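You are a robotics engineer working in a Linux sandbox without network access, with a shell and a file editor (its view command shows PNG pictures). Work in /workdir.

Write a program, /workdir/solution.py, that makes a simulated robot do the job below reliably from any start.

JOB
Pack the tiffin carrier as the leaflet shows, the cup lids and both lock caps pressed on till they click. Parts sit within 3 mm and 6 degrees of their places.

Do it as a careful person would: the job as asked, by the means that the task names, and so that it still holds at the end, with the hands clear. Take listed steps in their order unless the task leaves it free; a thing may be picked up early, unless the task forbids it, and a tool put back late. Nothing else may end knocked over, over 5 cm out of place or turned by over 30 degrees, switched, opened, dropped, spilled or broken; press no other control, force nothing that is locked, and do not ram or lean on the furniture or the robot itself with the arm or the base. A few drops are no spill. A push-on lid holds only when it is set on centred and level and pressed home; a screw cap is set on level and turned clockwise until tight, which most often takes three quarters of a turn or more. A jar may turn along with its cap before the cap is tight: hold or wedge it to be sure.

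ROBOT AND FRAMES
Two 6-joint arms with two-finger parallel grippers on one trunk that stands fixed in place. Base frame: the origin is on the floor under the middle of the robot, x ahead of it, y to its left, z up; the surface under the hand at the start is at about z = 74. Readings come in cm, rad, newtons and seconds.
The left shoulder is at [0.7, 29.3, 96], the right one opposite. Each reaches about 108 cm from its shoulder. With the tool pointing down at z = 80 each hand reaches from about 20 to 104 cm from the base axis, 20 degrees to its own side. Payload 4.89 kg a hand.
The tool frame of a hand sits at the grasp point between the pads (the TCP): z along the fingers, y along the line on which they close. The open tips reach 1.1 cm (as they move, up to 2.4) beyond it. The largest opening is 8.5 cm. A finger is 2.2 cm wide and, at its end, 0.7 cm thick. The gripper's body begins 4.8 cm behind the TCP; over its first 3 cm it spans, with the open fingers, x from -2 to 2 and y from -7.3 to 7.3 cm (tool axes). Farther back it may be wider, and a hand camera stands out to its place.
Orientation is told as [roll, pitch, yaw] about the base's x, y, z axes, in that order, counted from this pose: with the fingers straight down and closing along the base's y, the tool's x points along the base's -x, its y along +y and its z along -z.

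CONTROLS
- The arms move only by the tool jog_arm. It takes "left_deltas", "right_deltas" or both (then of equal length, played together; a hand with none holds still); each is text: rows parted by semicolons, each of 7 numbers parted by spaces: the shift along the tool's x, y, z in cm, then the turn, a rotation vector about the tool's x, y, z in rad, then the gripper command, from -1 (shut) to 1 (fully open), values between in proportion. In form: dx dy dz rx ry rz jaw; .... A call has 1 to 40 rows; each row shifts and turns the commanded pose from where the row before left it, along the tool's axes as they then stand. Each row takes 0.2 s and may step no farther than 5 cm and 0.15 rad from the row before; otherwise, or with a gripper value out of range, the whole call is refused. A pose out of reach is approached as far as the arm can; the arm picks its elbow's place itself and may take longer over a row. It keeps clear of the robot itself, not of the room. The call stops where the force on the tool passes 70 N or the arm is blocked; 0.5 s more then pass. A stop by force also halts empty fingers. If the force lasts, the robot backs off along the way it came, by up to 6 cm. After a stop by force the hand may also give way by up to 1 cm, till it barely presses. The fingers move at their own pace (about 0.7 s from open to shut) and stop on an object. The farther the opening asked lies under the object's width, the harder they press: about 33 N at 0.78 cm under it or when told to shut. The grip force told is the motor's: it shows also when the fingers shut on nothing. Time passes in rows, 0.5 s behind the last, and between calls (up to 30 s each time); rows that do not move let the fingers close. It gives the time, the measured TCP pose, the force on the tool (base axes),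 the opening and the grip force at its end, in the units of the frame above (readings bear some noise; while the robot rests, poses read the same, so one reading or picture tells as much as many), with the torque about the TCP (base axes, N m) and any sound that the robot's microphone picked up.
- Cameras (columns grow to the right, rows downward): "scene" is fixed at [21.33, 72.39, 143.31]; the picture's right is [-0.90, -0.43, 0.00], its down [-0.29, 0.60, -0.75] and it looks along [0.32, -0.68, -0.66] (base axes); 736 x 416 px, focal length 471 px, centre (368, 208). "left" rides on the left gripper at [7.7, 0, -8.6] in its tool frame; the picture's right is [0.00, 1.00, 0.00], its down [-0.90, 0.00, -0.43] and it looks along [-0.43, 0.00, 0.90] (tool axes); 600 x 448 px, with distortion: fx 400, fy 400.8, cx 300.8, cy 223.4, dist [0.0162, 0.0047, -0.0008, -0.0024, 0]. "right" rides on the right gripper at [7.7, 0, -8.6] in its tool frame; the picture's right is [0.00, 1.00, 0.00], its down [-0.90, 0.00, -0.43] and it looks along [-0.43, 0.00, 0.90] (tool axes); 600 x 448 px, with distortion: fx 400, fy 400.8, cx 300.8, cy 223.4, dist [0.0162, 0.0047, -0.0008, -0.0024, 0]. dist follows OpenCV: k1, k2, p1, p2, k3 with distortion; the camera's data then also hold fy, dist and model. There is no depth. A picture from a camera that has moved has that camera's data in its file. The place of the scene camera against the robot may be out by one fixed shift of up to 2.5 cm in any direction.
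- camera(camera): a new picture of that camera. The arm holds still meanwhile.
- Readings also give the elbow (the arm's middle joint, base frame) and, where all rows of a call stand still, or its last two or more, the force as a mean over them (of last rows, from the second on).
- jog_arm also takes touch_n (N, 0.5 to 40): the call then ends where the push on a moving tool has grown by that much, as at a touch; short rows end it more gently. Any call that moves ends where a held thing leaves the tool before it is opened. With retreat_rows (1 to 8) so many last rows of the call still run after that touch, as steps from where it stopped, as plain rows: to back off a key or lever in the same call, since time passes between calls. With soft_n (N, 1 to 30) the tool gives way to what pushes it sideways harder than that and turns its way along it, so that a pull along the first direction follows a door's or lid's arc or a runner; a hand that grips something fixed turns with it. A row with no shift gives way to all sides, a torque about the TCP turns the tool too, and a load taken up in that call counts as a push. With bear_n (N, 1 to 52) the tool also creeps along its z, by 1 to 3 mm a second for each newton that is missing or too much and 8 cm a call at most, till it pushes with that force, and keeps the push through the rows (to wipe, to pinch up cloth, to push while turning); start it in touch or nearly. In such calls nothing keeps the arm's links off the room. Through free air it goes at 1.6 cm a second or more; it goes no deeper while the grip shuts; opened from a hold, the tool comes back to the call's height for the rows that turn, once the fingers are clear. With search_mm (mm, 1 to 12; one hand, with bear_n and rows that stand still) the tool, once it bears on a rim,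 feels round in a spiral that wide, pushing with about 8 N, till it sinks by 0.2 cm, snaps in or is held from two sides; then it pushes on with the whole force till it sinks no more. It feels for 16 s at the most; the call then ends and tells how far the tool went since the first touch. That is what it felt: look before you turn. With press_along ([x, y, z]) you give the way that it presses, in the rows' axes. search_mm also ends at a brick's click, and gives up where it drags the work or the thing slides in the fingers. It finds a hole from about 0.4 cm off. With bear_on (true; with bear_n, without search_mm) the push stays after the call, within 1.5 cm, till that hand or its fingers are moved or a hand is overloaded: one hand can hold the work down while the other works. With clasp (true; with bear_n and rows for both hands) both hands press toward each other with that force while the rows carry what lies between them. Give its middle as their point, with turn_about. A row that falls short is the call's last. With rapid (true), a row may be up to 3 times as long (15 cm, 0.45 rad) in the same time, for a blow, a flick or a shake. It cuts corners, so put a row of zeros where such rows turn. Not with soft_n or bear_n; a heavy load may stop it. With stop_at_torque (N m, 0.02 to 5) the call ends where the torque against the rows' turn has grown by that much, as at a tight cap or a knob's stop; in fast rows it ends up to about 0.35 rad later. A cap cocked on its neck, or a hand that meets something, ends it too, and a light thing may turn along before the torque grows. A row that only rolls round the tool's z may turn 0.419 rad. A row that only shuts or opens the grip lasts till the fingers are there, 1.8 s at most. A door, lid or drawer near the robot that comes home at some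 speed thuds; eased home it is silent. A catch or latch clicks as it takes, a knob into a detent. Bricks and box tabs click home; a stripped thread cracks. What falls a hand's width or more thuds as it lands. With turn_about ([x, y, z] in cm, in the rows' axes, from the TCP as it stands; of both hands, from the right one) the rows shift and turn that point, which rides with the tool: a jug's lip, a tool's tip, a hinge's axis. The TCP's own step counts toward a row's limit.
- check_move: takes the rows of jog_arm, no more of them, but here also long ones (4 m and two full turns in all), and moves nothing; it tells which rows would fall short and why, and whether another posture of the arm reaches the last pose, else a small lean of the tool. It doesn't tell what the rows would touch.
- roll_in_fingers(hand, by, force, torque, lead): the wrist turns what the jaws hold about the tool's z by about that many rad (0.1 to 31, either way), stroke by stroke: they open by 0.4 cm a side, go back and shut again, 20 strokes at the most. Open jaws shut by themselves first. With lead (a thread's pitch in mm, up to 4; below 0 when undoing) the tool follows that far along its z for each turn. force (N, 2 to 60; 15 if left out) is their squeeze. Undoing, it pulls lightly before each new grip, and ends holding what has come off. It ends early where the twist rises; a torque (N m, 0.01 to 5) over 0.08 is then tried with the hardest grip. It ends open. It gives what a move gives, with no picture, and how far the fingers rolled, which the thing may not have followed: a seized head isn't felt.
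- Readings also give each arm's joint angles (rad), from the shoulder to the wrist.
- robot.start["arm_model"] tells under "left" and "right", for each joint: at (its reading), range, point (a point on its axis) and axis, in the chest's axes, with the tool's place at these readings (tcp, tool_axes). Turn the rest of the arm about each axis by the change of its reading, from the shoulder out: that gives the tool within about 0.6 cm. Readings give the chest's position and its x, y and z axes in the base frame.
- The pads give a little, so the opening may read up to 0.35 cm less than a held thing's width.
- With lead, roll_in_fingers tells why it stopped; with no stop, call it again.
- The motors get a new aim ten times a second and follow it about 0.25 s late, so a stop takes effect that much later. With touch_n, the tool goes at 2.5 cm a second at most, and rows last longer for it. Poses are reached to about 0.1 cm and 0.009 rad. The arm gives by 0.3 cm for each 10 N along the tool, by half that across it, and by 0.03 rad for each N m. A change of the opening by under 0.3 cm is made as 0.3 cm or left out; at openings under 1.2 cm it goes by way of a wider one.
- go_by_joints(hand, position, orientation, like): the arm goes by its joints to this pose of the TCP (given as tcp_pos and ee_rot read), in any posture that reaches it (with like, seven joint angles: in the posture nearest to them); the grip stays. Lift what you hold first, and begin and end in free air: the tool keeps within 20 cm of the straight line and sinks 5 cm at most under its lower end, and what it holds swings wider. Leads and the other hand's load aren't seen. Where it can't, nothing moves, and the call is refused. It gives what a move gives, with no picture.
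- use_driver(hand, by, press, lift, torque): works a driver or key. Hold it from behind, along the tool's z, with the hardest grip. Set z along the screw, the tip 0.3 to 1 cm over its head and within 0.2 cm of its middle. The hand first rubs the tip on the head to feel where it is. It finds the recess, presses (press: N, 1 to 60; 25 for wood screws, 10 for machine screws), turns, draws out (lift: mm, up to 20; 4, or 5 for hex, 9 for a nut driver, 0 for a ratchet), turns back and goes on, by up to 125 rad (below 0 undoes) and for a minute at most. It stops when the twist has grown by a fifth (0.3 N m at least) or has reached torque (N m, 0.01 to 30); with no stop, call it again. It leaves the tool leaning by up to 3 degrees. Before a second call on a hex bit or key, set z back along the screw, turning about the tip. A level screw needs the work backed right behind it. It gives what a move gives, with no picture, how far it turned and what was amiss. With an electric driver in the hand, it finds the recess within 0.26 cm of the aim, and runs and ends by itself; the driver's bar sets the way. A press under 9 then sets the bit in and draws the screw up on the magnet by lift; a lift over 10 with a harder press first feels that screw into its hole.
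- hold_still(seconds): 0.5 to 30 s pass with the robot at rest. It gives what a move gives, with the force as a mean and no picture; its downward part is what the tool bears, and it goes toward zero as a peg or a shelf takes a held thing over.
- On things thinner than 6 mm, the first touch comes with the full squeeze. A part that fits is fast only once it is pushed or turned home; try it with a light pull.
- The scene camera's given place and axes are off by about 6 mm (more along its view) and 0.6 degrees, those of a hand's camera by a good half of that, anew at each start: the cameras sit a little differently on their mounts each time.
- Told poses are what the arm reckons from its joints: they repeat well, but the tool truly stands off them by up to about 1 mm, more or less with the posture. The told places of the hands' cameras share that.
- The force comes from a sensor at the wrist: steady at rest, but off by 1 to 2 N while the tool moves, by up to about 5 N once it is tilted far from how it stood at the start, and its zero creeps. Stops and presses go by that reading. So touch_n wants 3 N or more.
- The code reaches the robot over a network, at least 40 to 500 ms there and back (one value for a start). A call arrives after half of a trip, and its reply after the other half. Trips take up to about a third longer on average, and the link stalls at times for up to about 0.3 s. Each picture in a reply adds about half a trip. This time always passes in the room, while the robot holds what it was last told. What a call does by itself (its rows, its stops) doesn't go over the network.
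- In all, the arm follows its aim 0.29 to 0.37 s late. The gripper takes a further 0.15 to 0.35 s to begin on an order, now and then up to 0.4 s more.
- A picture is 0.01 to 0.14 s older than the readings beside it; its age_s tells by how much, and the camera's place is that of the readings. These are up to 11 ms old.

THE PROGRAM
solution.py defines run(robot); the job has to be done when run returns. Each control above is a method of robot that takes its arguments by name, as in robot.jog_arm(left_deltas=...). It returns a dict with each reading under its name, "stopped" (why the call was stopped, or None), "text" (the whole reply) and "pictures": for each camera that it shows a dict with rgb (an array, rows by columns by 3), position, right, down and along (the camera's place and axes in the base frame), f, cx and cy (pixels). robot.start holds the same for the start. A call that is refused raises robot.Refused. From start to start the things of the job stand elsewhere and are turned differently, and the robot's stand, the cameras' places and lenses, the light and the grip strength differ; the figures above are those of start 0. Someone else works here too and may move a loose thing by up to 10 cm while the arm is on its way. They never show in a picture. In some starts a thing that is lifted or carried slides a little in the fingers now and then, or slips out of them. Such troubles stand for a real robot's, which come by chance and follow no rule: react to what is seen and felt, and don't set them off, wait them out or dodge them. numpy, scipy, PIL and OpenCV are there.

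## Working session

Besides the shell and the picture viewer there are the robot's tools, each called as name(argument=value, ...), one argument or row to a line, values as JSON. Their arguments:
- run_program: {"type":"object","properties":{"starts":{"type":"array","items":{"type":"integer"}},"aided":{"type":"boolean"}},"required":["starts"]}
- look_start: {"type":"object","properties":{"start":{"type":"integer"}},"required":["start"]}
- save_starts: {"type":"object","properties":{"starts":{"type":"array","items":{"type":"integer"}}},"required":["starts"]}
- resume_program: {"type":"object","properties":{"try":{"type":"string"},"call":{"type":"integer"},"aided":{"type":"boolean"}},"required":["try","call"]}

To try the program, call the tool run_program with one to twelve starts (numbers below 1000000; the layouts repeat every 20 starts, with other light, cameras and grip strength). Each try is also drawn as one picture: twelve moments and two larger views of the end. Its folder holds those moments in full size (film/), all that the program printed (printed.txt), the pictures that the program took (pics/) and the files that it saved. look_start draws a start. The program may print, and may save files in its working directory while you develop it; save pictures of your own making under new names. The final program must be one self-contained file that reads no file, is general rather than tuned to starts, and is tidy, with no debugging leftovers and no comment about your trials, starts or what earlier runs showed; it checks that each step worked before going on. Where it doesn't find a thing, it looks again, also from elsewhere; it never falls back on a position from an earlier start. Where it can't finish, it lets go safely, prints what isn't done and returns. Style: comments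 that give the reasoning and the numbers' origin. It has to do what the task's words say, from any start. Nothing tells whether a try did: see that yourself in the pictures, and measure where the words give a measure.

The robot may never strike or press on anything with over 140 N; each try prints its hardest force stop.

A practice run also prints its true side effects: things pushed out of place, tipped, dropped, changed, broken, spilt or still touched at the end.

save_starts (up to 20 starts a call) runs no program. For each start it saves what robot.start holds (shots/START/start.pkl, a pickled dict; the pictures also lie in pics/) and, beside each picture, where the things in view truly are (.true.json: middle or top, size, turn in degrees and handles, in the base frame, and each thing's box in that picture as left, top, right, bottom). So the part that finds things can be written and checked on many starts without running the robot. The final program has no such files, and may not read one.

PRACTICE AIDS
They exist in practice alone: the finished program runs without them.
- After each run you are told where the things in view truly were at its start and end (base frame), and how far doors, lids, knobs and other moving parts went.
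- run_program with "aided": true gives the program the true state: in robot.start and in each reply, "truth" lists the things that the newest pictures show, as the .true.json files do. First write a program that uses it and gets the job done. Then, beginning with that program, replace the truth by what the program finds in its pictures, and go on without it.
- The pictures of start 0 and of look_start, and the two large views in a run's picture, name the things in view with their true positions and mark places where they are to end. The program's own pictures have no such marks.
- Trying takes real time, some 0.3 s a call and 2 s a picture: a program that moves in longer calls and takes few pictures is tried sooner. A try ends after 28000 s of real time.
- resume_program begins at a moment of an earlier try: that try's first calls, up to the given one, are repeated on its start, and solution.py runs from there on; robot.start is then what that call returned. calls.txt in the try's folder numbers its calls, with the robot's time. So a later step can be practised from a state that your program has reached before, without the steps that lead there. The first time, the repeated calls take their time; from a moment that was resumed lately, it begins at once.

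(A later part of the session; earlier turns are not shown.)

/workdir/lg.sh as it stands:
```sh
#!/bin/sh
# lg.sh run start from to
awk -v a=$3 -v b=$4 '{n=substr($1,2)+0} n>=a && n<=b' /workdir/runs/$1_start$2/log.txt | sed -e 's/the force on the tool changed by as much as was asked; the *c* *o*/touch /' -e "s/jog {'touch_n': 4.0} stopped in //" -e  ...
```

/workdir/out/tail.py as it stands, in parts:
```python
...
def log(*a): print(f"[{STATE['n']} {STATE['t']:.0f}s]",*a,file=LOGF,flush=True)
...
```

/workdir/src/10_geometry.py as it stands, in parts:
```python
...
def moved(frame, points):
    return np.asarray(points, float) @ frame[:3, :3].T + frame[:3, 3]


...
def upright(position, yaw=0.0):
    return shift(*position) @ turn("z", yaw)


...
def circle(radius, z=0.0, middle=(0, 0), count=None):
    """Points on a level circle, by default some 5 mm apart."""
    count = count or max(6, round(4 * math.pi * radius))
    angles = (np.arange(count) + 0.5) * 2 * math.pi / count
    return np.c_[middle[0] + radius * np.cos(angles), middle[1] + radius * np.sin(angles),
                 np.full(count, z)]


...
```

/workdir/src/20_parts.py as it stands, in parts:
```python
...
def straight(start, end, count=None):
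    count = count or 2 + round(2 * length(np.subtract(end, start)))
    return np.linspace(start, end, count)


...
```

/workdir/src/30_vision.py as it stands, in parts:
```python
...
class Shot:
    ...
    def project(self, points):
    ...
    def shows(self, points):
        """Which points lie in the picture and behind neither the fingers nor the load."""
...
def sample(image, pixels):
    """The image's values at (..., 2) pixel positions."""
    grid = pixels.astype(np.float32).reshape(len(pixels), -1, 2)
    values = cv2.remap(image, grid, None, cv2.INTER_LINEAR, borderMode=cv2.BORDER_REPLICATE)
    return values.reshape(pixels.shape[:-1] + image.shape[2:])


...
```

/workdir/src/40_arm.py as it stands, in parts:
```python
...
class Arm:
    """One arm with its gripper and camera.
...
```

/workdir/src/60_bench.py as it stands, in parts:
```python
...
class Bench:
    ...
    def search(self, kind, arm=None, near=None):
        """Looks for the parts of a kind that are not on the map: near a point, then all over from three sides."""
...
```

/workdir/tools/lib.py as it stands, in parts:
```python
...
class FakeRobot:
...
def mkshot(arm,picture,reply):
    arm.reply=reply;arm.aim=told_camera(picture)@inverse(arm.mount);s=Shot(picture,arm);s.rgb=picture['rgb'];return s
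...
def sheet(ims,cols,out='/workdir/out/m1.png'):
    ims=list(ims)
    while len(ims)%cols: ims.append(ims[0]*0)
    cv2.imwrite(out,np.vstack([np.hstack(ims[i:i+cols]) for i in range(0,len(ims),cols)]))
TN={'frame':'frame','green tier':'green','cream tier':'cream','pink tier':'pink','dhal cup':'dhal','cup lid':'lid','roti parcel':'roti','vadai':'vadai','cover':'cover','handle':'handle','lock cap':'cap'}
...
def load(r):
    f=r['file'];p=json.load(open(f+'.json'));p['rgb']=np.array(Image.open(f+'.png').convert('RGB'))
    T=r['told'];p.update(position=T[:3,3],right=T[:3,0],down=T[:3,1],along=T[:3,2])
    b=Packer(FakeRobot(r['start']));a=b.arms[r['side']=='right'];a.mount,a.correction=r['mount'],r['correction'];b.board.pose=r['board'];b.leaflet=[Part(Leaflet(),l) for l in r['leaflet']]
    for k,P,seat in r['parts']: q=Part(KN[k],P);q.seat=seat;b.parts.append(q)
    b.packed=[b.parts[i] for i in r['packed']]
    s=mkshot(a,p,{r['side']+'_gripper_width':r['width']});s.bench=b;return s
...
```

```bash
cd /workdir && for s in 12 14 40; do echo "== $s"; a=$(grep "ATTEMPT lock" runs/024_start$s/log.txt | head -1 | sed 's/\[\([0-9]*\) .*/\1/'); ./lg.sh 024 $s $a 900 140 | grep -v "carrier sc\|find_carrier\|! carry\|! pick\|bear_n': [1-5][0-9]\|ATTEMPT"; done | head -120
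```

```text
== 12
[526 1410s] measure handle [72.09 -4.58 94.27] sc 0.89 tilt 0 err[-0.01 0.02 0.07] tilt 0/0 dyaw 0.0
[526 1410s] sits True [-0. 0. 0.02]
[535 1439s] measure lock cap [56.8 -29.81 75.77] sc 0.94 tilt 0 
[537 1443s] measure lock cap [56.8 -29.81 75.77] sc 0.94 tilt 0 
[537 1443s] carry left cost 5.0 g0.0 pick 4.2/3.49 put 0.9/3.49 lean 45,45 to [65.67 -7.89 93.79]
[544 1468s] picked w 1.68 gf 18.3
[547 1482s] hold [-0.05 0.02 -0.04][-0.1 0. -0.1] sc 0.79 was now 
[549 1489s] row 17 (left: touch tcp [62.95, -7.63, 95.38] F [0.3, 0.3, -1.7] w 1.68
[549 1489s] left 0.53
[550 1493s] jog {'bear_n': 6} None tcp [62.95, -7.64, 94.57] F [-4.7, 3.7, 6.6] w 1.68
[558 1509s] measure lock cap [64.77 -7.82 93.64] sc 0.91 tilt 90 
[558 1509s] sits True [-0.09 -0.02 0.1]
[558 1509s] press
[562 1523s] row 11 (left: touch tcp [64.73, -7.83, 97.09] F [0.8, 0.6, 0.8] w 0.0
[562 1523s] left 0.58
[572 1550s] measure lock cap [46.98 -33.86 74.95] sc 0.95 tilt 0 
[574 1556s] measure lock cap [46.98 -33.86 74.95] sc 0.95 tilt 0 
[574 1556s] plan_relay
[574 1556s] carry right cost 5.9 g4.8 pick 0.1/3.90 put 1.0/3.90 lean 0,0 to [54.29 -1.76 75.]
[581 1585s] picked w 2.08 gf 18.7
[581 1585s] put_down
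[584 1596s] hold [-0. -0.02 0.04][-0. -0. 0.2] sc 0.98 was now 
[586 1603s] row 19 (right: touch tcp [54.62, -2.14, 77.79] F [-1.1, -0.6, 0.5] w 2.08
[586 1603s] left 0.31
[594 1632s] measure lock cap [54.43 -2.08 75.8] sc 0.91 tilt 0 
[596 1636s] measure lock cap [54.43 -2.08 75.8] sc 0.91 tilt 0 
[596 1636s] plan_relay
[596 1636s] carry left cost 4.9 g4.0 pick 0.5/3.90 put 0.4/3.90 lean 0,0 to [54.29 -1.76 75.]
[603 1665s] picked w 2.08 gf 18.6
[603 1665s] put_down
[605 1666s] hold [-0. 0. 0.03][0. 0. 0.1] sc 0.93 was now 
[607 1674s] row 20 (left: touch tcp [54.25, -1.75, 77.77] F [1.3, 0.8, 0.8] w 2.08
[607 1674s] left 0.23
[614 1692s] measure lock cap [54.27 -1.77 75.75] sc 0.92 tilt 0 
[616 1698s] measure lock cap [54.27 -1.77 75.76] sc 0.92 tilt 0 
[616 1698s] carry left cost 7.1 g1.0 pick 4.0/3.49 put 2.1/3.49 lean 33,57 to [79.14 -2.01 93.79]
[623 1722s] picked w 1.68 gf 18.5
[626 1736s] hold [-0.09 -0.06 -0.06][0.2 -0. 0.1] sc 0.83 was now 
[628 1738s] hold [-0. -0.01 0.][0. -0. 0.] sc 0.86 was now 
[630 1744s] row 15 (left: touch tcp [80.24, 0.95, 95.53] F [1.3, 0.2, -1.7] w 1.68
[630 1744s] left 0.97
[633 1749s] hold [-0. -0. 0.][0. 0. 0.] sc 0.86 was now 
[635 1755s] row 15 (left: touch tcp [80.24, 1.01, 95.51] F [1.1, 0.5, -1.6] w 1.68
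[635 1755s] left 0.93
[638 1760s] hold [-0. -0. 0.][0. -0. 0.] sc 0.85 was now 
[640 1766s] row 15 (left: touch tcp [80.56, 1.2, 95.51] F [0.7, 0.2, -2.6] w 1.68
[640 1766s] left 0.90
[643 1771s] hold [-0. -0. -0.][0. -0. 0.] sc 0.85 was now 
[645 1777s] row 15 (left: touch tcp [80.01, 0.69, 95.41] F [1.2, 0.1, -2.6] w 1.68
[645 1777s] left 0.84
[646 1781s] jog {'bear_n': 6} None tcp [80.1, 0.78, 94.51] F [-0.6, 0.4, 5.8] w 1.68
[654 1797s] measure lock cap [79.42 -1.36 93.66] sc 0.90 tilt 90 
[654 1797s] sits False [-0.31 -0.44 0.12]
[654 1797s] ! attempt the lock cap does not sit right
[663 1823s] measure lock cap [79.37 -1.36 93.82] sc 0.87 tilt 90 
[663 1823s] sits True [-0.05 -0.1 0.07]
[663 1823s] press
[667 1835s] row 11 (right: touch tcp [79.45, -1.4, 97.16] F [-1.8, -1.4, 0.6] w 0.0
[667 1835s] left 0.57
[673 1851s] real 2527
== 14
[558 1377s] measure handle [79.35 0.71 94.2] sc 0.80 tilt 0 err[-0.05 0.11 -0.] tilt 0/0 dyaw 0.1
[558 1377s] sits True [0.13 0.08 0.01]
[562 1391s] measure lock cap [64. -39.49 75.9] sc 0.93 tilt 0 
[564 1396s] measure lock cap [64. -39.49 75.9] sc 0.93 tilt 0 
[564 1396s] carry right cost 3.2 g0.0 pick 2.2/3.49 put 1.0/3.49 lean 45,45 to [79.79 -6.56 93.93]
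[571 1415s] picked w 1.68 gf 16.7
[573 1424s] hold [-0.09 -0. -0.09][0. 0. 0.] sc 0.86 was now 
[583 1445s] measure lock cap [79.45 -7.32 93.76] sc 0.90 tilt 90 
[583 1445s] sits True [-0.03 -0.07 0.08]
[583 1445s] press
[587 1457s] row 11 (right: touch tcp [79.46, -7.42, 97.13] F [0.1, -0.2, 0.9] w 0.0
[587 1457s] left 0.63
[597 1485s] measure lock cap [71.84 -11.64 75.86] sc 0.94 tilt 0 
[599 1490s] measure lock cap [71.84 -11.64 75.86] sc 0.94 tilt 0 
[599 1490s] plan_relay
[599 1490s] carry left cost 5.1 g4.0 pick 0.7/3.90 put 0.4/3.90 lean 0,0 to [61.29 0.67 75.]
[607 1529s] picked w 2.06 gf 17.4
[607 1529s] put_down
[609 1536s] hold [-0. 0.03 0.09][-0. -0. -0.] sc 0.97 was now 
[611 1542s] row 20 (left: touch tcp [61.23, 0.61, 77.8] F [0.5, 0.1, 0.5] w 2.06
[611 1542s] left 0.27
[622 1572s] measure lock cap [61.42 0.42 75.82] sc 0.89 tilt 0 
[624 1578s] measure lock cap [61.42 0.42 75.82] sc 0.89 tilt 0 
[624 1578s] carry left cost 6.8 g1.9 pick 3.1/3.49 put 1.8/3.49 lean 22,68 to [79.7 7.63 93.89]
[631 1597s] picked w 1.68 gf 17.1
[632 1599s] jog {} stopped in row 7 (left: the held thing left the tool; the commanded pose is now the thud tcp [61.68, 0.78, 97.38] F [-0.5
[639 1612s] measure lock cap None
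[643 1618s] measure lock cap None
[643 1618s] search lock cap
[647 1625s] ! attempt the lock cap was not where it was expected
[652 1644s] measure lock cap [58.12 -2.39 74.81] sc 0.90 tilt 0 
[654 1648s] measure lock cap [58.12 -2.39 74.81] sc 0.90 tilt 0 
[654 1648s] plan_relay
[654 1648s] carry left cost 8.7 g4.8 pick 3.5/3.90 put 0.5/3.90 lean 0,0 to [61.29 0.67 75.]
[660 1680s] row 16 (left: touch tcp [57.81, -2.46, 77.29] F [0.2, -0.2, 0.4] w 3.92
[660 1680s] left 0.60
[663 1684s] ! attempt the fingers met something on their way to the lock cap
[668 1703s] measure lock cap [58.13 -2.39 74.84] sc 0.89 tilt 0 
[670 1707s] measure lock cap [58.13 -2.39 74.85] sc 0.90 tilt 0 
[670 1707s] plan_relay
[670 1707s] carry left cost 8.8 g6.4 pick 1.9/3.90 put 0.4/3.90 lean 0,0 to [61.29 0.67 75.]
[678 1741s] picked w 2.13 gf 16.7
[678 1741s] put_down
[680 1744s] hold [-0. 0.02 0.01][0. -0. 0.2] sc 0.95 was now 
[682 1750s] row 20 (left: touch tcp [60.6, 1.27, 77.71] F [0.8, 0.4, -0.1] w 2.13
[682 1750s] left 0.24
[693 1780s] measure lock cap [61.23 0.68 75.81] sc 0.93 tilt 0 
[695 1786s] measure lock cap [61.23 0.68 75.81] sc 0.93 tilt 0 
[695 1786s] carry left cost 6.8 g1.9 pick 3.1/3.49 put 1.8/3.49 lean 22,68 to [79.73 7.64 93.89]
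[702 1804s] picked w 1.68 gf 17.7
[705 1816s] hold [0.04 -0.03 0.02][0.1 0. 0.] sc 0.85 was now 
[707 1822s] row 20 (left: touch tcp [79.01, 10.38, 94.66] F [2.2, 0.2, -1.6] w 1.68
[707 1822s] left 0.16
[708 1826s] jog {'bear_n': 6} None tcp [79.07, 10.35, 94.45] F [0.3, 1.3, 5.4] w 1.68
[716 1842s] measure lock cap [79.59 8.49 93.74] sc 0.90 tilt 90 
[716 1842s] sits True [-0.1 -0.09 0.11]
[716 1842s] press
[720 1853s] row 11 (left: touch tcp [79.6, 8.4, 97.21] F [0.6, 0.1, 0.2] w 0.0
```

```bash
cd /workdir && for s in 6 9 10 13; do echo "== $s"; awk '/=== DROP/{p=/cup lid/} p' runs/023_start$s/log.txt | grep "carry \(left\|right\)\|hold \[\|way\|left \|LANDED\|setback\|picked" | sed -e 's/  */ /g' -e 's/\[ /[/g' -e 's/cost.*lean/lean/' | grep -v "jog" | cut -c1-150 | head -32; done
```

```text
== 6
[82 217s] picked w 5.76 gf 18.6
[87 233s] LANDED cup lid ([67.0, 40.0, 75.8], 180, 129.0)
[107 272s] setback the cup lid was not where it was expected
[111 279s] way 2 true ([67.0, 40.0, 75.8], 180)
[111 279s] carry left lean 45,47 to [62.32 -7.34 77.92]
[118 301s] picked w 5.8 gf 18.8
[121 312s] hold [0.01 0.03 -0.04][-1.6 -8.8 -1.6] sc 0.82 was err[-0.14 0.13 -0.06] tilt 90/90 now err[-0.15 0.17 -0.03] tilt 81/90
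[123 320s] left 0.38
[131 342s] way 2 true ([65.7, -9.9, 75.8], 180)
[131 342s] setback no hand can bring the cup lid to its place
[135 381s] way 2 true ([65.7, -9.9, 75.8], 180)
[135 381s] carry left lean 45,47 to [62.32 -7.34 77.92]
[143 412s] picked w 5.68 gf 17.3
[145 418s] hold [0.01 0.02 -0.06][-2.3 -12.1 -2.3] sc 0.73 was err[-0.16 0.24 -0.06] tilt 90/90 now err[-0.18 0.28 -0.02] tilt 78/90
[147 427s] left 0.33
[155 449s] way 2 true ([65.4, -10.3, 75.8], 180)
[155 449s] carry left lean 45,47 to [62.32 -7.34 77.92]
[163 480s] picked w 5.76 gf 17.3
[165 486s] hold [-0.05 0.04 -0. ][3.3 18.2 3.2] sc 0.73 was err[-0.17 0.17 -0.06] tilt 90/90 now err[-0.13 0.17 -0.01] tilt 109/90
[167 495s] left 0.28
[183 534s] setback the cup lid was not where it was expected
[187 542s] way 2 true ([67.0, -10.8, 75.8], 180)
[187 542s] carry left lean 45,47 to [62.32 -7.34 77.92]
[195 573s] picked w 5.8 gf 19.3
[198 583s] hold [0.05 0.02 -0.01][-2.2 -11.6 -2.2] sc 0.74 was err[-0.16 0.11 0.03] tilt 90/90 now err[-0.18 0.15 0.01] tilt 78/90
[200 591s] left 0.41
[212 622s] way 2 true ([65.2, -10.2, 75.8], 180)
[212 622s] carry left lean 45,47 to [62.32 -7.34 77.92]
[220 654s] picked w 5.72 gf 18.3
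[222 660s] hold [-0.08 0.05 -0.08][-0.1 0. -0.1] sc 0.61 was err[-0.17 0.2 -0.07] tilt 90/90 now err[-0.16 0.21 0.05] tilt 90/90
[224 666s] left 0.33
[355 1002s] picked w 5.8 gf 21.6
== 9
[82 200s] picked w 5.8 gf 16.9
[88 219s] LANDED cup lid ([69.0, 2.8, 76.7], 158, 52.0)
[110 273s] setback the cup lid was not where it was expected
[115 289s] way 2 true ([69.0, 2.8, 76.7], 158)
[115 289s] carry right lean 5,67 to [57.22 -2.58 77.92]
[123 324s] picked w 5.76 gf 18.6
[126 336s] hold [-0.07 -0.02 0.04][-0.3 0.1 0.1] sc 0.65 was err[0.02 -0.01 -0.05] tilt 91/88 now err[0.05 0.01 -0.13] tilt 91/88
[128 342s] left 0.20
[143 369s] setback the cup lid was not where it was expected
[147 375s] way 2 true ([59.9, -5.8, 75.8], 180)
[147 375s] carry left lean 45,47 to [57.22 -2.58 77.92]
[155 411s] picked w 5.76 gf 16.7
[157 417s] hold [-0.04 0.01 0.01][4.1 21.8 4.1] sc 0.71 was err[-0.26 0.2 -0. ] tilt 90/92 now err[-0.23 0.18 0.03] tilt 112/92
[159 426s] left 0.22
[175 463s] setback the cup lid was not where it was expected
[179 471s] way 2 true ([60.7, -7.3, 75.8], 180)
[179 471s] carry left lean 45,47 to [57.22 -2.58 77.92]
[187 506s] picked w 5.8 gf 16.8
[190 516s] hold [-0. 0.01 -0.04][-1.8 -9.3 -1.8] sc 0.74 was err[-0.19 0.21 -0.04] tilt 90/90 now err[-0.21 0.23 -0.01] tilt 80/90
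[192 524s] left 0.34
[208 560s] setback the cup lid was not where it was expected
[212 568s] way 2 true ([60.1, -5.8, 75.8], 180)
[212 568s] carry left lean 45,47 to [57.22 -2.58 77.92]
[220 603s] picked w 5.72 gf 18.9
[222 608s] hold [-0.06 -0. -0.06][0.1 -0. 0.1] sc 0.59 was err[-0.22 0.21 0.04] tilt 90/90 now err[-0.24 0.19 0.12] tilt 90/90
[224 615s] left 0.35
[436 1401s] picked w 5.8 gf 18.7
[442 1421s] LANDED cup lid ([62.8, 32.7, 75.8], 180, 81.0)
[462 1459s] setback the cup lid was not where it was expected
[466 1467s] way 2 true ([62.8, 32.7, 75.8], 180)
[466 1467s] carry left lean 45,45 to [60.23 9.42 77.92]
[471 1488s] left 1.23
== 10
[86 241s] picked w 5.79 gf 18.8
[91 258s] LANDED cup lid ([64.0, 17.9, 75.8], 180, -108.0)
[111 300s] setback the cup lid was not where it was expected
[115 310s] way 2 true ([64.0, 17.9, 75.8], 180)
[115 310s] carry right lean 44,45 to [46.16 12.45 77.92]
[123 360s] picked w 5.73 gf 18.3
[126 373s] hold [0.06 -0. 0.01][0.1 -9.6 0.1] sc 0.82 was err[-0.06 -0.07 0.13] tilt 90/91 now err[-0.1 -0.07 0.08] tilt 81/91
[128 382s] left 0.42
[136 405s] way 2 true ([49.8, 12.0, 75.8], 180)
[136 405s] setback no hand can bring the cup lid to its place
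[140 444s] way 2 true ([49.8, 12.0, 75.8], 180)
[140 444s] carry left lean 45,45 to [50.76 12.45 77.92]
[147 480s] picked w 5.73 gf 19.1
[149 487s] hold [0.03 0.01 0.06][-0.2 0. 0.2] sc 0.84 was err[0.23 -0.02 0.09] tilt 90/90 now err[0.17 -0.01 0.07] tilt 90/90
[151 494s] left 0.40
[158 507s] way 1 true ([49.8, 12.9, 77.9], 90)
[158 507s] carry left lean 45,45 to [46.96 12.45 75. ]
[165 530s] picked w 5.67 gf 19.1
[167 535s] hold [0.05 0. 0.14][-0. 9.3 -0. ] sc 0.96 was err[0.11 -0.01 -0.19] tilt 0/2 now err[-0.02 -0. -0.25] tilt 9/2
[169 544s] left 0.44
[176 556s] way 0 true ([47.1, 12.5, 75.8], 0)
[364 1187s] picked w 5.76 gf 19.1
[369 1204s] LANDED cup lid ([52.1, 25.2, 75.8], 180, -68.0)
[381 1229s] way 2 true ([52.1, 25.2, 75.8], 180)
[381 1229s] carry right lean 45,45 to [53.52 1.01 77.92]
[389 1268s] picked w 5.76 gf 18.6
[392 1280s] hold [0.12 -0. -0.13][-0. 0. 0.] sc 0.91 was err[0.15 0.02 -0.06] tilt 90/90 now err[0.15 0.02 0.12] tilt 90/90
[394 1287s] left 0.48
[402 1310s] way 1 true ([53.4, -0.1, 77.8], 90)
[402 1310s] carry left lean 66,24 to [46.96 3.45 75. ]
[409 1339s] picked w 5.67 gf 19.6
[412 1352s] hold [-0.03 0.06 -0.07][-0. 0. -0.1] sc 0.82 was err[-0.11 0.02 -0.09] tilt 1/2 now err[-0.09 0.08 -0.01] tilt 1/2
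== 13
[74 184s] picked w 5.72 gf 17.0
[80 203s] LANDED cup lid ([71.0, 41.8, 75.8], 180, 119.0)
[100 239s] setback the cup lid was not where it was expected
[104 248s] way 2 true ([71.0, 41.8, 75.8], 180)
[104 248s] carry left lean 45,47 to [62.26 -7.45 77.92]
[111 273s] picked w 5.72 gf 16.9
[114 286s] hold [0.05 -0. -0. ][-2. -10.3 -2.1] sc 0.78 was err[-0.15 0.13 0.02] tilt 90/90 now err[-0.18 0.15 -0.01] tilt 79/90
[116 294s] left 0.34
[132 333s] setback the cup lid was not where it was expected
[136 341s] way 2 true ([64.8, -10.7, 75.8], 180)
[136 341s] carry left lean 45,47 to [62.26 -7.45 77.92]
[144 372s] picked w 5.76 gf 21.2
[146 378s] hold [-0.09 0.04 -0.08][-0. 0. -0.] sc 0.59 was err[-0.21 0.24 -0.06] tilt 90/90 now err[-0.2 0.24 0.06] tilt 90/90
[148 385s] left 0.40
[156 406s] way 1 true ([62.8, -8.6, 77.9], 90)
[156 406s] carry right lean 66,24 to [62.83 -11.01 75. ]
[163 427s] picked w 5.76 gf 21.7
[165 433s] hold [-0.08 0.01 -0.17][-0. 0. -0.1] sc 0.78 was err[-0.04 -0.07 -0.16] tilt 0/2 now err[-0.04 -0.05 0.03] tilt 0/2
[167 440s] left 0.41
[174 451s] way 0 true ([62.9, -10.9, 75.8], 0)
[307 825s] picked w 5.76 gf 21.1
[312 841s] LANDED cup lid ([67.0, 38.5, 75.8], 180, -178.0)
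[332 880s] setback the cup lid was not where it was expected
[336 887s] way 2 true ([67.0, 38.5, 75.8], 180)
[336 887s] carry left lean 45,45 to [62.84 -16.21 77.92]
[343 916s] picked w 5.72 gf 17.3
[346 929s] hold [0.04 0.02 -0.02][-0.4 0. 0.4] sc 0.69 was err[-0. 0.16 0.18] tilt 90/90 now err[-0.02 0.14 0.22] tilt 90/90
[348 935s] left 0.48
[356 957s] way 1 true ([62.9, -17.2, 77.9], 90)
[356 957s] carry right lean 66,24 to [71.8 16. 75. ]
[363 979s] picked w 5.72 gf 17.1
[366 991s] hold [-0.08 -0. -0.18][0. -0. 0.] sc 0.81 was err[-0.06 -0.11 -0.19] tilt 0/1 now err[-0.05 -0.12 0. ] tilt 0/1
```

```bash
cd /workdir && python - <<'E'
import glob,re,collections
n=collections.Counter()
for f in sorted(glob.glob('runs/0*_start*/log.txt')):
    run=f.split('/')[1]
    if run[:3] not in('018','019','020','023','024'): continue
    kind=None
    for l in open(f):
        m=re.search(r'ATTEMPT ([a-z ]+) \[',l) or re.search(r'=== DROP ([a-z ]+)',l)
        if m: kind=m.group(1)
        m=re.search(r'hold \[(.*?)\]\[(.*?)\] sc (\S+) was err\[(.*?)\] tilt (\d+)/(\d+).*now err\[(.*?)\] tilt (\d+)/(\d+)',l)
        if m and kind!='lock cap':
            n[kind]+=1;a,b,c,d=map(int,m.group(5,6,8,9));d3=[float(x) for x in m.group(1).split()]
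            if (abs(a-b)>4 or abs(c-d)>4 or max(map(abs,d3))>.3) and not(run[:3]=='023' and kind=='cup lid') and not (kind=='vadai' and abs(a-b)<10): print(run,l.split()[0],kind,'before',a,'true',b,'after',c,'sc',m.group(3),d3)
print(n)
E
```

```text
018_start0 [371 vadai before 0 true 12 after 0 sc 0.87 [0.0, -0.0, 0.0]
018_start0 [373 vadai before 0 true 12 after 0 sc 0.84 [-0.01, -0.0, -0.0]
018_start13 [110 green tier before 0 true 0 after 1 sc 0.84 [-0.01, -0.07, 0.37]
018_start13 [274 roti parcel before 0 true 0 after 0 sc 0.80 [-0.1, 0.02, 0.5]
018_start8 [68 green tier before 0 true 4 after 4 sc 0.74 [0.12, -0.1, 0.54]
018_start8 [372 vadai before 0 true 13 after 9 sc 0.96 [0.19, 0.0, 0.37]
019_start16 [374 vadai before 0 true 11 after 0 sc 0.78 [-0.01, -0.01, 0.06]
019_start16 [376 vadai before 0 true 11 after 0 sc 0.76 [0.0, -0.01, -0.01]
019_start16 [422 vadai before 0 true 21 after 0 sc 0.43 [0.14, 0.01, 0.66]
019_start16 [424 vadai before 0 true 21 after 0 sc 0.40 [0.02, 0.0, 0.08]
019_start16 [426 vadai before 0 true 21 after 0 sc 0.43 [0.01, 0.0, 0.03]
019_start16 [499 cover before 1 true 0 after 1 sc 0.60 [0.09, -0.03, 0.33]
019_start8 [185 cup lid before 0 true 2 after 12 sc 0.56 [-0.07, 0.01, 0.23]
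019_start8 [187 cup lid before 0 true 10 after 0 sc 0.62 [-0.02, 0.0, 0.06]
020_start1 [174 cup lid before 0 true 6 after 3 sc 0.81 [0.24, 0.03, 1.07]
020_start11 [70 green tier before 0 true 1 after 0 sc 0.78 [-0.01, -0.07, 0.73]
020_start16 [381 vadai before 0 true 15 after 0 sc 0.45 [-0.28, -0.05, 1.34]
020_start16 [383 vadai before 0 true 15 after 0 sc 0.50 [0.0, -0.03, -0.0]
020_start16 [385 vadai before 0 true 15 after 0 sc 0.51 [0.01, -0.01, -0.01]
020_start17 [285 pink tier before 0 true 0 after 0 sc 0.76 [0.37, -0.09, -0.33]
020_start2 [220 cream tier before 0 true 4 after 0 sc 0.88 [0.46, -0.06, 0.82]
020_start2 [303 pink tier before 0 true 0 after 0 sc 0.84 [-0.06, -0.07, 0.68]
020_start6 [69 green tier before 0 true 1 after 0 sc 0.78 [-0.1, -0.04, 0.35]
020_start8 [291 pink tier before 0 true 1 after 0 sc 0.78 [-0.02, -0.07, 0.43]
020_start8 [504 handle before 0 true 1 after 0 sc 0.70 [0.01, 0.01, 0.72]
024_start25 [69 green tier before 0 true 1 after 0 sc 0.84 [-0.11, -0.03, 0.4]
024_start25 [175 cup lid before 0 true 0 after 0 sc 0.81 [-0.02, 0.03, 0.6]
024_start25 [322 pink tier before 0 true 1 after 0 sc 0.82 [-0.01, -0.06, 0.53]
024_start3 [248 cream tier before 0 true 1 after 0 sc 0.89 [0.41, 0.08, -0.14]
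024_start33 [530 cover before 0 true 1 after 0 sc 0.88 [0.15, -0.0, 0.42]
024_start40 [68 green tier before 0 true 1 after 1 sc 0.87 [0.01, -0.12, 0.35]
024_start40 [310 pink tier before 0 true 1 after 0 sc 0.80 [-0.06, -0.06, 0.64]
024_start7 [146 cup lid before 0 true 2 after 0 sc 0.85 [-0.01, -0.01, 0.42]
Counter({'vadai': 308, 'cup lid': 175, 'dhal cup': 147, 'roti parcel': 126, 'cover': 88, 'green tier': 45, 'pink tier': 42, 'cream tier': 40, 'handle': 30})
```

save_starts(
  starts=[100,101,102,103,104,105,106,107,108,109,110,111,112,113,114,115,116,117,118,119],
)

```text
shots/100: start.pkl, pics/000_scene.true.json, pics/000_right.true.json, pics/000_left.true.json
shots/101: start.pkl, pics/000_scene.true.json, pics/000_right.true.json, pics/000_left.true.json
shots/102: start.pkl, pics/000_scene.true.json, pics/000_right.true.json, pics/000_left.true.json
shots/103: start.pkl, pics/000_scene.true.json, pics/000_right.true.json, pics/000_left.true.json
shots/104: start.pkl, pics/000_scene.true.json, pics/000_right.true.json, pics/000_left.true.json
shots/105: start.pkl, pics/000_scene.true.json, pics/000_right.true.json, pics/000_left.true.json
shots/106: start.pkl, pics/000_scene.true.json, pics/000_right.true.json, pics/000_left.true.json
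shots/107: start.pkl, pics/000_scene.true.json, pics/000_right.true.json, pics/000_left.true.json
shots/108: start.pkl, pics/000_scene.true.json, pics/000_right.true.json, pics/000_left.true.json
shots/109: start.pkl, pics/000_scene.true.json, pics/000_right.true.json, pics/000_left.true.json
shots/110: start.pkl, pics/000_scene.true.json, pics/000_right.true.json, pics/000_left.true.json
shots/111: start.pkl, pics/000_scene.true.json, pics/000_right.true.json, pics/000_left.true.json
shots/112: start.pkl, pics/000_scene.true.json, pics/000_right.true.json, pics/000_left.true.json
shots/113: start.pkl, pics/000_scene.true.json, pics/000_right.true.json, pics/000_left.true.json
shots/114: start.pkl, pics/000_scene.true.json, pics/000_right.true.json, pics/000_left.true.json
shots/115: start.pkl, pics/000_scene.true.json, pics/000_right.true.json, pics/000_left.true.json
shots/116: start.pkl, pics/000_scene.true.json, pics/000_right.true.json, pics/000_left.true.json
shots/117: start.pkl, pics/000_scene.true.json, pics/000_right.true.json, pics/000_left.true.json
shots/118: start.pkl, pics/000_scene.true.json, pics/000_right.true.json, pics/000_left.true.json
shots/119: start.pkl, pics/000_scene.true.json, pics/000_right.true.json, pics/000_left.true.json
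```

```bash
cd /workdir && ls shots/100 shots/100/pics && python -c "
import json;d=json.load(open('shots/100/pics/000_left.true.json'));print(d if len(str(d))<900 else str(d)[:900])"
```

```text
shots/100:
pics
start.pkl

shots/100/pics:
000_left.json
000_left.png
000_left.true.json
000_right.json
000_right.png
000_right.true.json
000_scene.json
000_scene.png
000_scene.true.json
{'time_s': 0.0, 'things': [{'name': 'tiffin frame', 'centre': [69.5, -9.5, 84.4], 'size': [17.6, 14.4, 18.9], 'yaw': -90.0, 'tilt': 0, 'foot_top_z': [75.0, 93.9], 'box': [-5, 183, 249, 369]}, {'name': 'green tiffin tier', 'centre': [75.8, 35.0, 77.6], 'size': [17.8, 13.8, 5.2], 'yaw': -22.0, 'tilt': 9, 'foot_top_z': [73.5, 81.6], 'box': [493, 239, 603, 371]}, {'name': 'cream tiffin tier', 'centre': [73.5, 9.0, 77.6], 'size': [17.8, 13.8, 5.2], 'yaw': 0.0, 'tilt': 0, 'foot_top_z': [75.0, 80.2], 'box': [272, 215, 403, 357]}, {'name': 'pink tiffin tier', 'centre': [73.5, -28.0, 77.6], 'size': [17.8, 13.8, 5.2], 'yaw': 0.0, 'tilt': 0, 'foot_top_z': [75.0, 80.2], 'box': [-5, 218, 76, 357]}, {'name': 'dhal cup', 'centre': [60.5, 30.0, 76.5], 'size': [5.0, 5.0, 3.0], 'yaw': -90.0, 'tilt': 0, 'foot_top_z': [75.0, 78.0], 'box': [518, 142, 585, 198]}, {'name': 'dhal cup', 'centre': [60.5, 21.5, 76
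```

save_starts(
  starts=[120,121,122,123,124,125,126,127,128,129,130,131,132,133,134,135,136,137,138,139],
)

```text
shots/120: start.pkl, pics/000_scene.true.json, pics/000_right.true.json, pics/000_left.true.json
shots/121: start.pkl, pics/000_scene.true.json, pics/000_right.true.json, pics/000_left.true.json
shots/122: start.pkl, pics/000_scene.true.json, pics/000_right.true.json, pics/000_left.true.json
shots/123: start.pkl, pics/000_scene.true.json, pics/000_right.true.json, pics/000_left.true.json
shots/124: start.pkl, pics/000_scene.true.json, pics/000_right.true.json, pics/000_left.true.json
shots/125: start.pkl, pics/000_scene.true.json, pics/000_right.true.json, pics/000_left.true.json
shots/126: start.pkl, pics/000_scene.true.json, pics/000_right.true.json, pics/000_left.true.json
shots/127: start.pkl, pics/000_scene.true.json, pics/000_right.true.json, pics/000_left.true.json
shots/128: start.pkl, pics/000_scene.true.json, pics/000_right.true.json, pics/000_left.true.json
shots/129: start.pkl, pics/000_scene.true.json, pics/000_right.true.json, pics/000_left.true.json
shots/130: start.pkl, pics/000_scene.true.json, pics/000_right.true.json, pics/000_left.true.json
shots/131: start.pkl, pics/000_scene.true.json, pics/000_right.true.json, pics/000_left.true.json
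shots/132: start.pkl, pics/000_scene.true.json, pics/000_right.true.json, pics/000_left.true.json
shots/133: start.pkl, pics/000_scene.true.json, pics/000_right.true.json, pics/000_left.true.json
shots/134: start.pkl, pics/000_scene.true.json, pics/000_right.true.json, pics/000_left.true.json
shots/135: start.pkl, pics/000_scene.true.json, pics/000_right.true.json, pics/000_left.true.json
shots/136: start.pkl, pics/000_scene.true.json, pics/000_right.true.json, pics/000_left.true.json
shots/137: start.pkl, pics/000_scene.true.json, pics/000_right.true.json, pics/000_left.true.json
shots/138: start.pkl, pics/000_scene.true.json, pics/000_right.true.json, pics/000_left.true.json
shots/139: start.pkl, pics/000_scene.true.json, pics/000_right.true.json, pics/000_left.true.json
```

save_starts(
  starts=[140,141,142,143,144,145,146,147,148,149,150,151,152,153,154,155,156,157,158,159],
)

```text
shots/140: start.pkl, pics/000_scene.true.json, pics/000_right.true.json, pics/000_left.true.json
shots/141: start.pkl, pics/000_scene.true.json, pics/000_right.true.json, pics/000_left.true.json
shots/142: start.pkl, pics/000_scene.true.json, pics/000_right.true.json, pics/000_left.true.json
shots/143: start.pkl, pics/000_scene.true.json, pics/000_right.true.json, pics/000_left.true.json
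shots/144: start.pkl, pics/000_scene.true.json, pics/000_right.true.json, pics/000_left.true.json
shots/145: start.pkl, pics/000_scene.true.json, pics/000_right.true.json, pics/000_left.true.json
shots/146: start.pkl, pics/000_scene.true.json, pics/000_right.true.json, pics/000_left.true.json
shots/147: start.pkl, pics/000_scene.true.json, pics/000_right.true.json, pics/000_left.true.json
shots/148: start.pkl, pics/000_scene.true.json, pics/000_right.true.json, pics/000_left.true.json
shots/149: start.pkl, pics/000_scene.true.json, pics/000_right.true.json, pics/000_left.true.json
shots/150: start.pkl, pics/000_scene.true.json, pics/000_right.true.json, pics/000_left.true.json
shots/151: start.pkl, pics/000_scene.true.json, pics/000_right.true.json, pics/000_left.true.json
shots/152: start.pkl, pics/000_scene.true.json, pics/000_right.true.json, pics/000_left.true.json
shots/153: start.pkl, pics/000_scene.true.json, pics/000_right.true.json, pics/000_left.true.json
shots/154: start.pkl, pics/000_scene.true.json, pics/000_right.true.json, pics/000_left.true.json
shots/155: start.pkl, pics/000_scene.true.json, pics/000_right.true.json, pics/000_left.true.json
shots/156: start.pkl, pics/000_scene.true.json, pics/000_right.true.json, pics/000_left.true.json
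shots/157: start.pkl, pics/000_scene.true.json, pics/000_right.true.json, pics/000_left.true.json
shots/158: start.pkl, pics/000_scene.true.json, pics/000_right.true.json, pics/000_left.true.json
shots/159: start.pkl, pics/000_scene.true.json, pics/000_right.true.json, pics/000_left.true.json
```

save_starts(
  starts=[160,161,162,163,164,165,166,167,168,169,170,171,172,173,174,175,176,177,178,179],
)

```text
shots/160: start.pkl, pics/000_scene.true.json, pics/000_right.true.json, pics/000_left.true.json
shots/161: start.pkl, pics/000_scene.true.json, pics/000_right.true.json, pics/000_left.true.json
shots/162: start.pkl, pics/000_scene.true.json, pics/000_right.true.json, pics/000_left.true.json
shots/163: start.pkl, pics/000_scene.true.json, pics/000_right.true.json, pics/000_left.true.json
shots/164: start.pkl, pics/000_scene.true.json, pics/000_right.true.json, pics/000_left.true.json
shots/165: start.pkl, pics/000_scene.true.json, pics/000_right.true.json, pics/000_left.true.json
shots/166: start.pkl, pics/000_scene.true.json, pics/000_right.true.json, pics/000_left.true.json
shots/167: start.pkl, pics/000_scene.true.json, pics/000_right.true.json, pics/000_left.true.json
shots/168: start.pkl, pics/000_scene.true.json, pics/000_right.true.json, pics/000_left.true.json
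shots/169: start.pkl, pics/000_scene.true.json, pics/000_right.true.json, pics/000_left.true.json
shots/170: start.pkl, pics/000_scene.true.json, pics/000_right.true.json, pics/000_left.true.json
shots/171: start.pkl, pics/000_scene.true.json, pics/000_right.true.json, pics/000_left.true.json
shots/172: start.pkl, pics/000_scene.true.json, pics/000_right.true.json, pics/000_left.true.json
shots/173: start.pkl, pics/000_scene.true.json, pics/000_right.true.json, pics/000_left.true.json
shots/174: start.pkl, pics/000_scene.true.json, pics/000_right.true.json, pics/000_left.true.json
shots/175: start.pkl, pics/000_scene.true.json, pics/000_right.true.json, pics/000_left.true.json
shots/176: start.pkl, pics/000_scene.true.json, pics/000_right.true.json, pics/000_left.true.json
shots/177: start.pkl, pics/000_scene.true.json, pics/000_right.true.json, pics/000_left.true.json
shots/178: start.pkl, pics/000_scene.true.json, pics/000_right.true.json, pics/000_left.true.json
shots/179: start.pkl, pics/000_scene.true.json, pics/000_right.true.json, pics/000_left.true.json
```

save_starts(
  starts=[180,181,182,183,184,185,186,187,188,189,190,191,192,193,194,195,196,197,198,199],
)

```text
shots/180: start.pkl, pics/000_scene.true.json, pics/000_right.true.json, pics/000_left.true.json
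shots/181: start.pkl, pics/000_scene.true.json, pics/000_right.true.json, pics/000_left.true.json
shots/182: start.pkl, pics/000_scene.true.json, pics/000_right.true.json, pics/000_left.true.json
shots/183: start.pkl, pics/000_scene.true.json, pics/000_right.true.json, pics/000_left.true.json
shots/184: start.pkl, pics/000_scene.true.json, pics/000_right.true.json, pics/000_left.true.json
shots/185: start.pkl, pics/000_scene.true.json, pics/000_right.true.json, pics/000_left.true.json
shots/186: start.pkl, pics/000_scene.true.json, pics/000_right.true.json, pics/000_left.true.json
shots/187: start.pkl, pics/000_scene.true.json, pics/000_right.true.json, pics/000_left.true.json
shots/188: start.pkl, pics/000_scene.true.json, pics/000_right.true.json, pics/000_left.true.json
shots/189: start.pkl, pics/000_scene.true.json, pics/000_right.true.json, pics/000_left.true.json
shots/190: start.pkl, pics/000_scene.true.json, pics/000_right.true.json, pics/000_left.true.json
shots/191: start.pkl, pics/000_scene.true.json, pics/000_right.true.json, pics/000_left.true.json
shots/192: start.pkl, pics/000_scene.true.json, pics/000_right.true.json, pics/000_left.true.json
shots/193: start.pkl, pics/000_scene.true.json, pics/000_right.true.json, pics/000_left.true.json
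shots/194: start.pkl, pics/000_scene.true.json, pics/000_right.true.json, pics/000_left.true.json
shots/195: start.pkl, pics/000_scene.true.json, pics/000_right.true.json, pics/000_left.true.json
shots/196: start.pkl, pics/000_scene.true.json, pics/000_right.true.json, pics/000_left.true.json
shots/197: start.pkl, pics/000_scene.true.json, pics/000_right.true.json, pics/000_left.true.json
shots/198: start.pkl, pics/000_scene.true.json, pics/000_right.true.json, pics/000_left.true.json
shots/199: start.pkl, pics/000_scene.true.json, pics/000_right.true.json, pics/000_left.true.json
```

```bash
cd /workdir && cat > tools/c1.py <<'E'
# collect median rgb of each kind's telling patch in the start pictures
exec(open('/workdir/tools/lib.py').read())
SP={'frame':(circle(4,1.3),9.45),'green tier':(circle(5.5,.5),2.6),'dhal cup':(circle(1.2,2.8),1.5),'cup lid':(circle(1.5,1.6),.8),'vadai':(circle(1.3,2.1),1.1),'cover':(circle(4,1),1.65),
 'roti parcel':(np.array([(x,y,3.2) for x in(-.7,.7) for y in(-1,0,1)]),1.6),'handle':(straight((-2.5,0,7.3),(2.5,0,7.3)),3.85)}
out=[]
def shots_of(n):
    st=pickle.load(open(f'/workdir/shots/{n}/start.pkl','rb'));r=FakeRobot(0);r.start=st
    for h in('left','right'):
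        a=Arm(r,h);s=mkshot(a,st['pictures'][h],st);s.truth=json.load(open(f'/workdir/shots/{n}/pics/000_{h}.true.json'))['things'];yield s
if __name__=='__main__':
  for n in list(range(20))+list(range(100,200)):
    if not os.path.exists(f'/workdir/shots/{n}/start.pkl'): continue
    for s in shots_of(n):
        rgb=cv2.GaussianBlur(s.rgb.astype(np.float32),(0,0),.7)
        for t in s.truth:
            for k,(pts,h) in SP.items():
                if TN[k] in t['name'] and t['tilt']<5:
                    P=moved(upright(np.array(t['centre'])-(0,0,h),t['yaw']),pts)
                    if s.shows(P).all(): out.append((k,n,np.median(sample(rgb,s.project(P)),0)))
            if 'handle' in t['name']:
                P=np.array(t['centre'])*(1,1,0)+(0,0,75)+straight((3,-5,0),(3,5,0))
                if s.shows(P).all(): out.append(('board',n,np.median(sample(rgb,s.project(P)),0)))
  pickle.dump(out,open('/workdir/out/col.pkl','wb'))
E
python tools/c1.py; cat > /tmp/b.py <<'E'
import pickle,numpy as np,cv2
o=pickle.load(open('/workdir/out/col.pkl','rb'))
K=['cup lid','dhal cup','vadai','handle','roti parcel','cover','frame','board']
for name,f in(('log',lambda v:np.log(v+4)),('logit300',lambda v:np.log((v+4)/(300-v))),('logit275',lambda v:np.log((v+4)/(275-v))),('p4',lambda v:np.log((v+4)/(1-(v/265)**4)**.25)),('p4b',lambda v:np.log((v+4)/(1-(v/260)**6)**.25))):
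    print(name)
    for k in K:
        v=np.array([x[2] for x in o if x[0]==k]);l=f(v);a,b=l[:,0]-l[:,1],l[:,1]-l[:,2]
        print(f'  {k:12s} n{len(v):3d} max {np.percentile(v.max(1),[0,50,100]).round()} rg',np.percentile(a,[0,5,50,95,100]).round(2),'gb',np.percentile(b,[0,5,50,95,100]).round(2))
E
python /tmp/b.py
```

```text
log
  cup lid      n133 max [171. 241. 255.] rg [0.02 0.24 0.49 0.59 0.66] gb [0.37 0.54 0.83 1.06 1.19]
  dhal cup     n169 max [140. 220. 255.] rg [-0.    0.13  0.28  0.34  0.38] gb [0.38 0.77 1.09 1.26 1.32]
  vadai        n321 max [ 89. 186. 254.] rg [0.16 0.37 0.45 0.51 0.58] gb [0.2  0.4  0.6  0.77 0.84]
  handle       n105 max [144. 207. 254.] rg [0.06 0.17 0.24 0.3  0.37] gb [0.16 0.27 0.35 0.44 0.45]
  roti parcel  n187 max [ 98. 143. 236.] rg [-0.58 -0.52 -0.4   0.06  0.29] gb [0.35 0.46 0.64 0.81 0.89]
  cover        n112 max [104. 164. 244.] rg [-0.51 -0.47 -0.38 -0.27 -0.22] gb [0.04 0.09 0.15 0.23 0.27]
  frame        n 58 max [108. 180. 255.] rg [-0.07 -0.06 -0.01  0.04  0.07] gb [-0.11 -0.1  -0.05  0.01  0.04]
  board        n127 max [ 81. 139. 233.] rg [0.07 0.16 0.29 0.37 0.43] gb [0.08 0.11 0.22 0.39 0.49]
logit300
  cup lid      n133 max [171. 241. 255.] rg [0.14 0.88 1.35 1.7  1.86] gb [0.89 1.   1.28 1.5  1.66]
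  dhal cup     n169 max [140. 220. 255.] rg [-0.01  0.51  0.77  1.19  1.3 ] gb [1.02 1.34 1.71 1.99 2.14]
  vadai        n321 max [ 89. 186. 254.] rg [0.45 0.67 0.93 1.36 1.67] gb [0.29 0.56 0.88 1.17 1.27]
  handle       n105 max [144. 207. 254.] rg [0.28 0.46 0.64 0.95 1.15] gb [0.26 0.51 0.66 0.85 0.93]
  roti parcel  n187 max [ 98. 143. 236.] rg [-1.28 -0.93 -0.66  0.16  0.68] gb [0.52 0.71 1.   1.34 1.84]
  cover        n112 max [104. 164. 244.] rg [-1.16 -0.96 -0.73 -0.51 -0.38] gb [0.07 0.19 0.32 0.51 0.73]
  frame        n 58 max [108. 180. 255.] rg [-0.2  -0.16 -0.02  0.1   0.24] gb [-0.37 -0.29 -0.12  0.02  0.13]
  board        n127 max [ 81. 139. 233.] rg [0.13 0.32 0.5  0.77 1.1 ] gb [0.1  0.15 0.33 0.68 0.83]
logit275
  cup lid      n133 max [171. 241. 255.] rg [0.27 1.08 1.65 2.31 2.47] gb [0.92 1.07 1.35 1.59 1.75]
  dhal cup     n169 max [140. 220. 255.] rg [-0.01  0.57  0.93  1.62  1.81] gb [1.08 1.42 1.83 2.12 2.37]
  vadai        n321 max [ 89. 186. 254.] rg [0.48 0.71 1.03 1.82 2.19] gb [0.3  0.58 0.91 1.24 1.37]
  handle       n105 max [144. 207. 254.] rg [0.4  0.51 0.76 1.28 1.66] gb [0.27 0.55 0.71 1.   1.13]
  roti parcel  n187 max [ 98. 143. 236.] rg [-1.59 -1.02 -0.71  0.19  0.78] gb [0.55 0.75 1.06 1.45 2.2 ]
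  cover        n112 max [104. 164. 244.] rg [-1.53 -1.1  -0.8  -0.55 -0.4 ] gb [0.08 0.21 0.36 0.62 1.02]
  frame        n 58 max [108. 180. 255.] rg [-0.28 -0.19 -0.03  0.12  0.34] gb [-0.46 -0.42 -0.14  0.02  0.16]
  board        n127 max [ 81. 139. 233.] rg [0.14 0.34 0.54 0.89 1.35] gb [0.11 0.15 0.34 0.73 0.89]
p4
  cup lid      n133 max [171. 241. 255.] rg [0.12 0.5  0.71 0.96 1.04] gb [0.53 0.6  0.86 1.08 1.21]
  dhal cup     n169 max [140. 220. 255.] rg [-0.01  0.3   0.4   0.65  0.72] gb [0.65 0.84 1.14 1.3  1.35]
  vadai        n321 max [ 89. 186. 254.] rg [0.28 0.42 0.52 0.74 0.9 ] gb [0.2  0.41 0.62 0.78 0.84]
  handle       n105 max [144. 207. 254.] rg [0.15 0.25 0.33 0.5  0.67] gb [0.16 0.29 0.39 0.47 0.49]
  roti parcel  n187 max [ 98. 143. 236.] rg [-0.65 -0.55 -0.42  0.08  0.35] gb [0.36 0.47 0.67 0.86 0.99]
  cover        n112 max [104. 164. 244.] rg [-0.6  -0.52 -0.43 -0.31 -0.24] gb [0.04 0.1  0.17 0.27 0.39]
  frame        n 58 max [108. 180. 255.] rg [-0.11 -0.08 -0.01  0.05  0.15] gb [-0.18 -0.17 -0.06  0.01  0.06]
  board        n127 max [ 81. 139. 233.] rg [0.08 0.19 0.31 0.42 0.56] gb [0.08 0.11 0.23 0.41 0.5 ]
p4b
  cup lid      n133 max [171. 241. 255.] rg [0.19 0.49 0.72 1.03 1.09] gb [0.49 0.58 0.84 1.07 1.19]
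  dhal cup     n169 max [140. 220. 255.] rg [-0.01  0.28  0.38  0.71  0.79] gb [0.63 0.83 1.11 1.28 1.33]
  vadai        n321 max [ 89. 186. 254.] rg [0.27 0.4  0.5  0.76 0.97] gb [0.2  0.41 0.6  0.77 0.84]
  handle       n105 max [144. 207. 254.] rg [0.16 0.23 0.31 0.56 0.75] gb [0.16 0.28 0.37 0.45 0.46]
  roti parcel  n187 max [ 98. 143. 236.] rg [-0.63 -0.54 -0.41  0.08  0.33] gb [0.36 0.46 0.65 0.84 0.96]
  cover        n112 max [104. 164. 244.] rg [-0.6  -0.5  -0.41 -0.29 -0.24] gb [0.04 0.1  0.16 0.26 0.4 ]
  frame        n 58 max [108. 180. 255.] rg [-0.11 -0.07 -0.01  0.05  0.22] gb [-0.19 -0.16 -0.06  0.01  0.06]
  board        n127 max [ 81. 139. 233.] rg [0.08 0.18 0.3  0.4  0.53] gb [0.08 0.11 0.22 0.4  0.5 ]
```

```bash
cd /workdir && cat > /tmp/c.py <<'E'
exec(open('/workdir/tools/c1.py').read().replace("__main__","x"))
o=pickle.load(open('/workdir/out/col.pkl','rb'))
lids=sorted([(np.log((v[0]+4)/(v[1]+4)),n,v) for k,n,v in o if k=='cup lid'],key=lambda x:x[0])
for a,n,v in lids[:14]: print(n,v.round(),'%.2f %.2f'%(a,np.log((v[1]+4)/(v[2]+4))))
br=sorted((np.percentile(s.rgb.mean(2),60),n,i) for n in range(100,200) for i,s in enumerate(shots_of(n)))
print([(round(b),n) for b,n,i in br[:6]+br[-10:]])
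ims=[]
for n,i in [(lids[0][1],0),(lids[2][1],0),(lids[4][1],0)]+[(n,i) for b,n,i in br[-3:]+br[:3]]:
    s=list(shots_of(n))[i];im=s.rgb[:,:,::-1].copy();cv2.putText(im,str(n),(3,18),0,.6,(255,0,0),2);ims.append(im)
sheet(ims,3)
E
python /tmp/c.py
```

```text
134 [254. 249. 170.] 0.02 0.37
192 [248. 217. 144.] 0.13 0.40
18 [254. 214. 134.] 0.17 0.46
18 [254. 213. 138.] 0.17 0.42
101 [255. 209. 130.] 0.20 0.46
173 [231. 184. 106.] 0.22 0.54
117 [254. 202. 109.] 0.23 0.60
133 [253. 197. 121.] 0.24 0.48
152 [255. 196. 110.] 0.26 0.56
169 [254. 194.  92.] 0.26 0.73
185 [231. 176. 102.] 0.27 0.53
149 [241. 183. 103.] 0.27 0.56
12 [225. 168.  94.] 0.29 0.56
108 [254. 189.  91.] 0.29 0.71
[(76, 167), (79, 129), (85, 176), (90, 109), (90, 145), (91, 131), (145, 140), (146, 114), (146, 107), (147, 177), (148, 175), (149, 198), (149, 177), (158, 134), (167, 158), (179, 134)]
```

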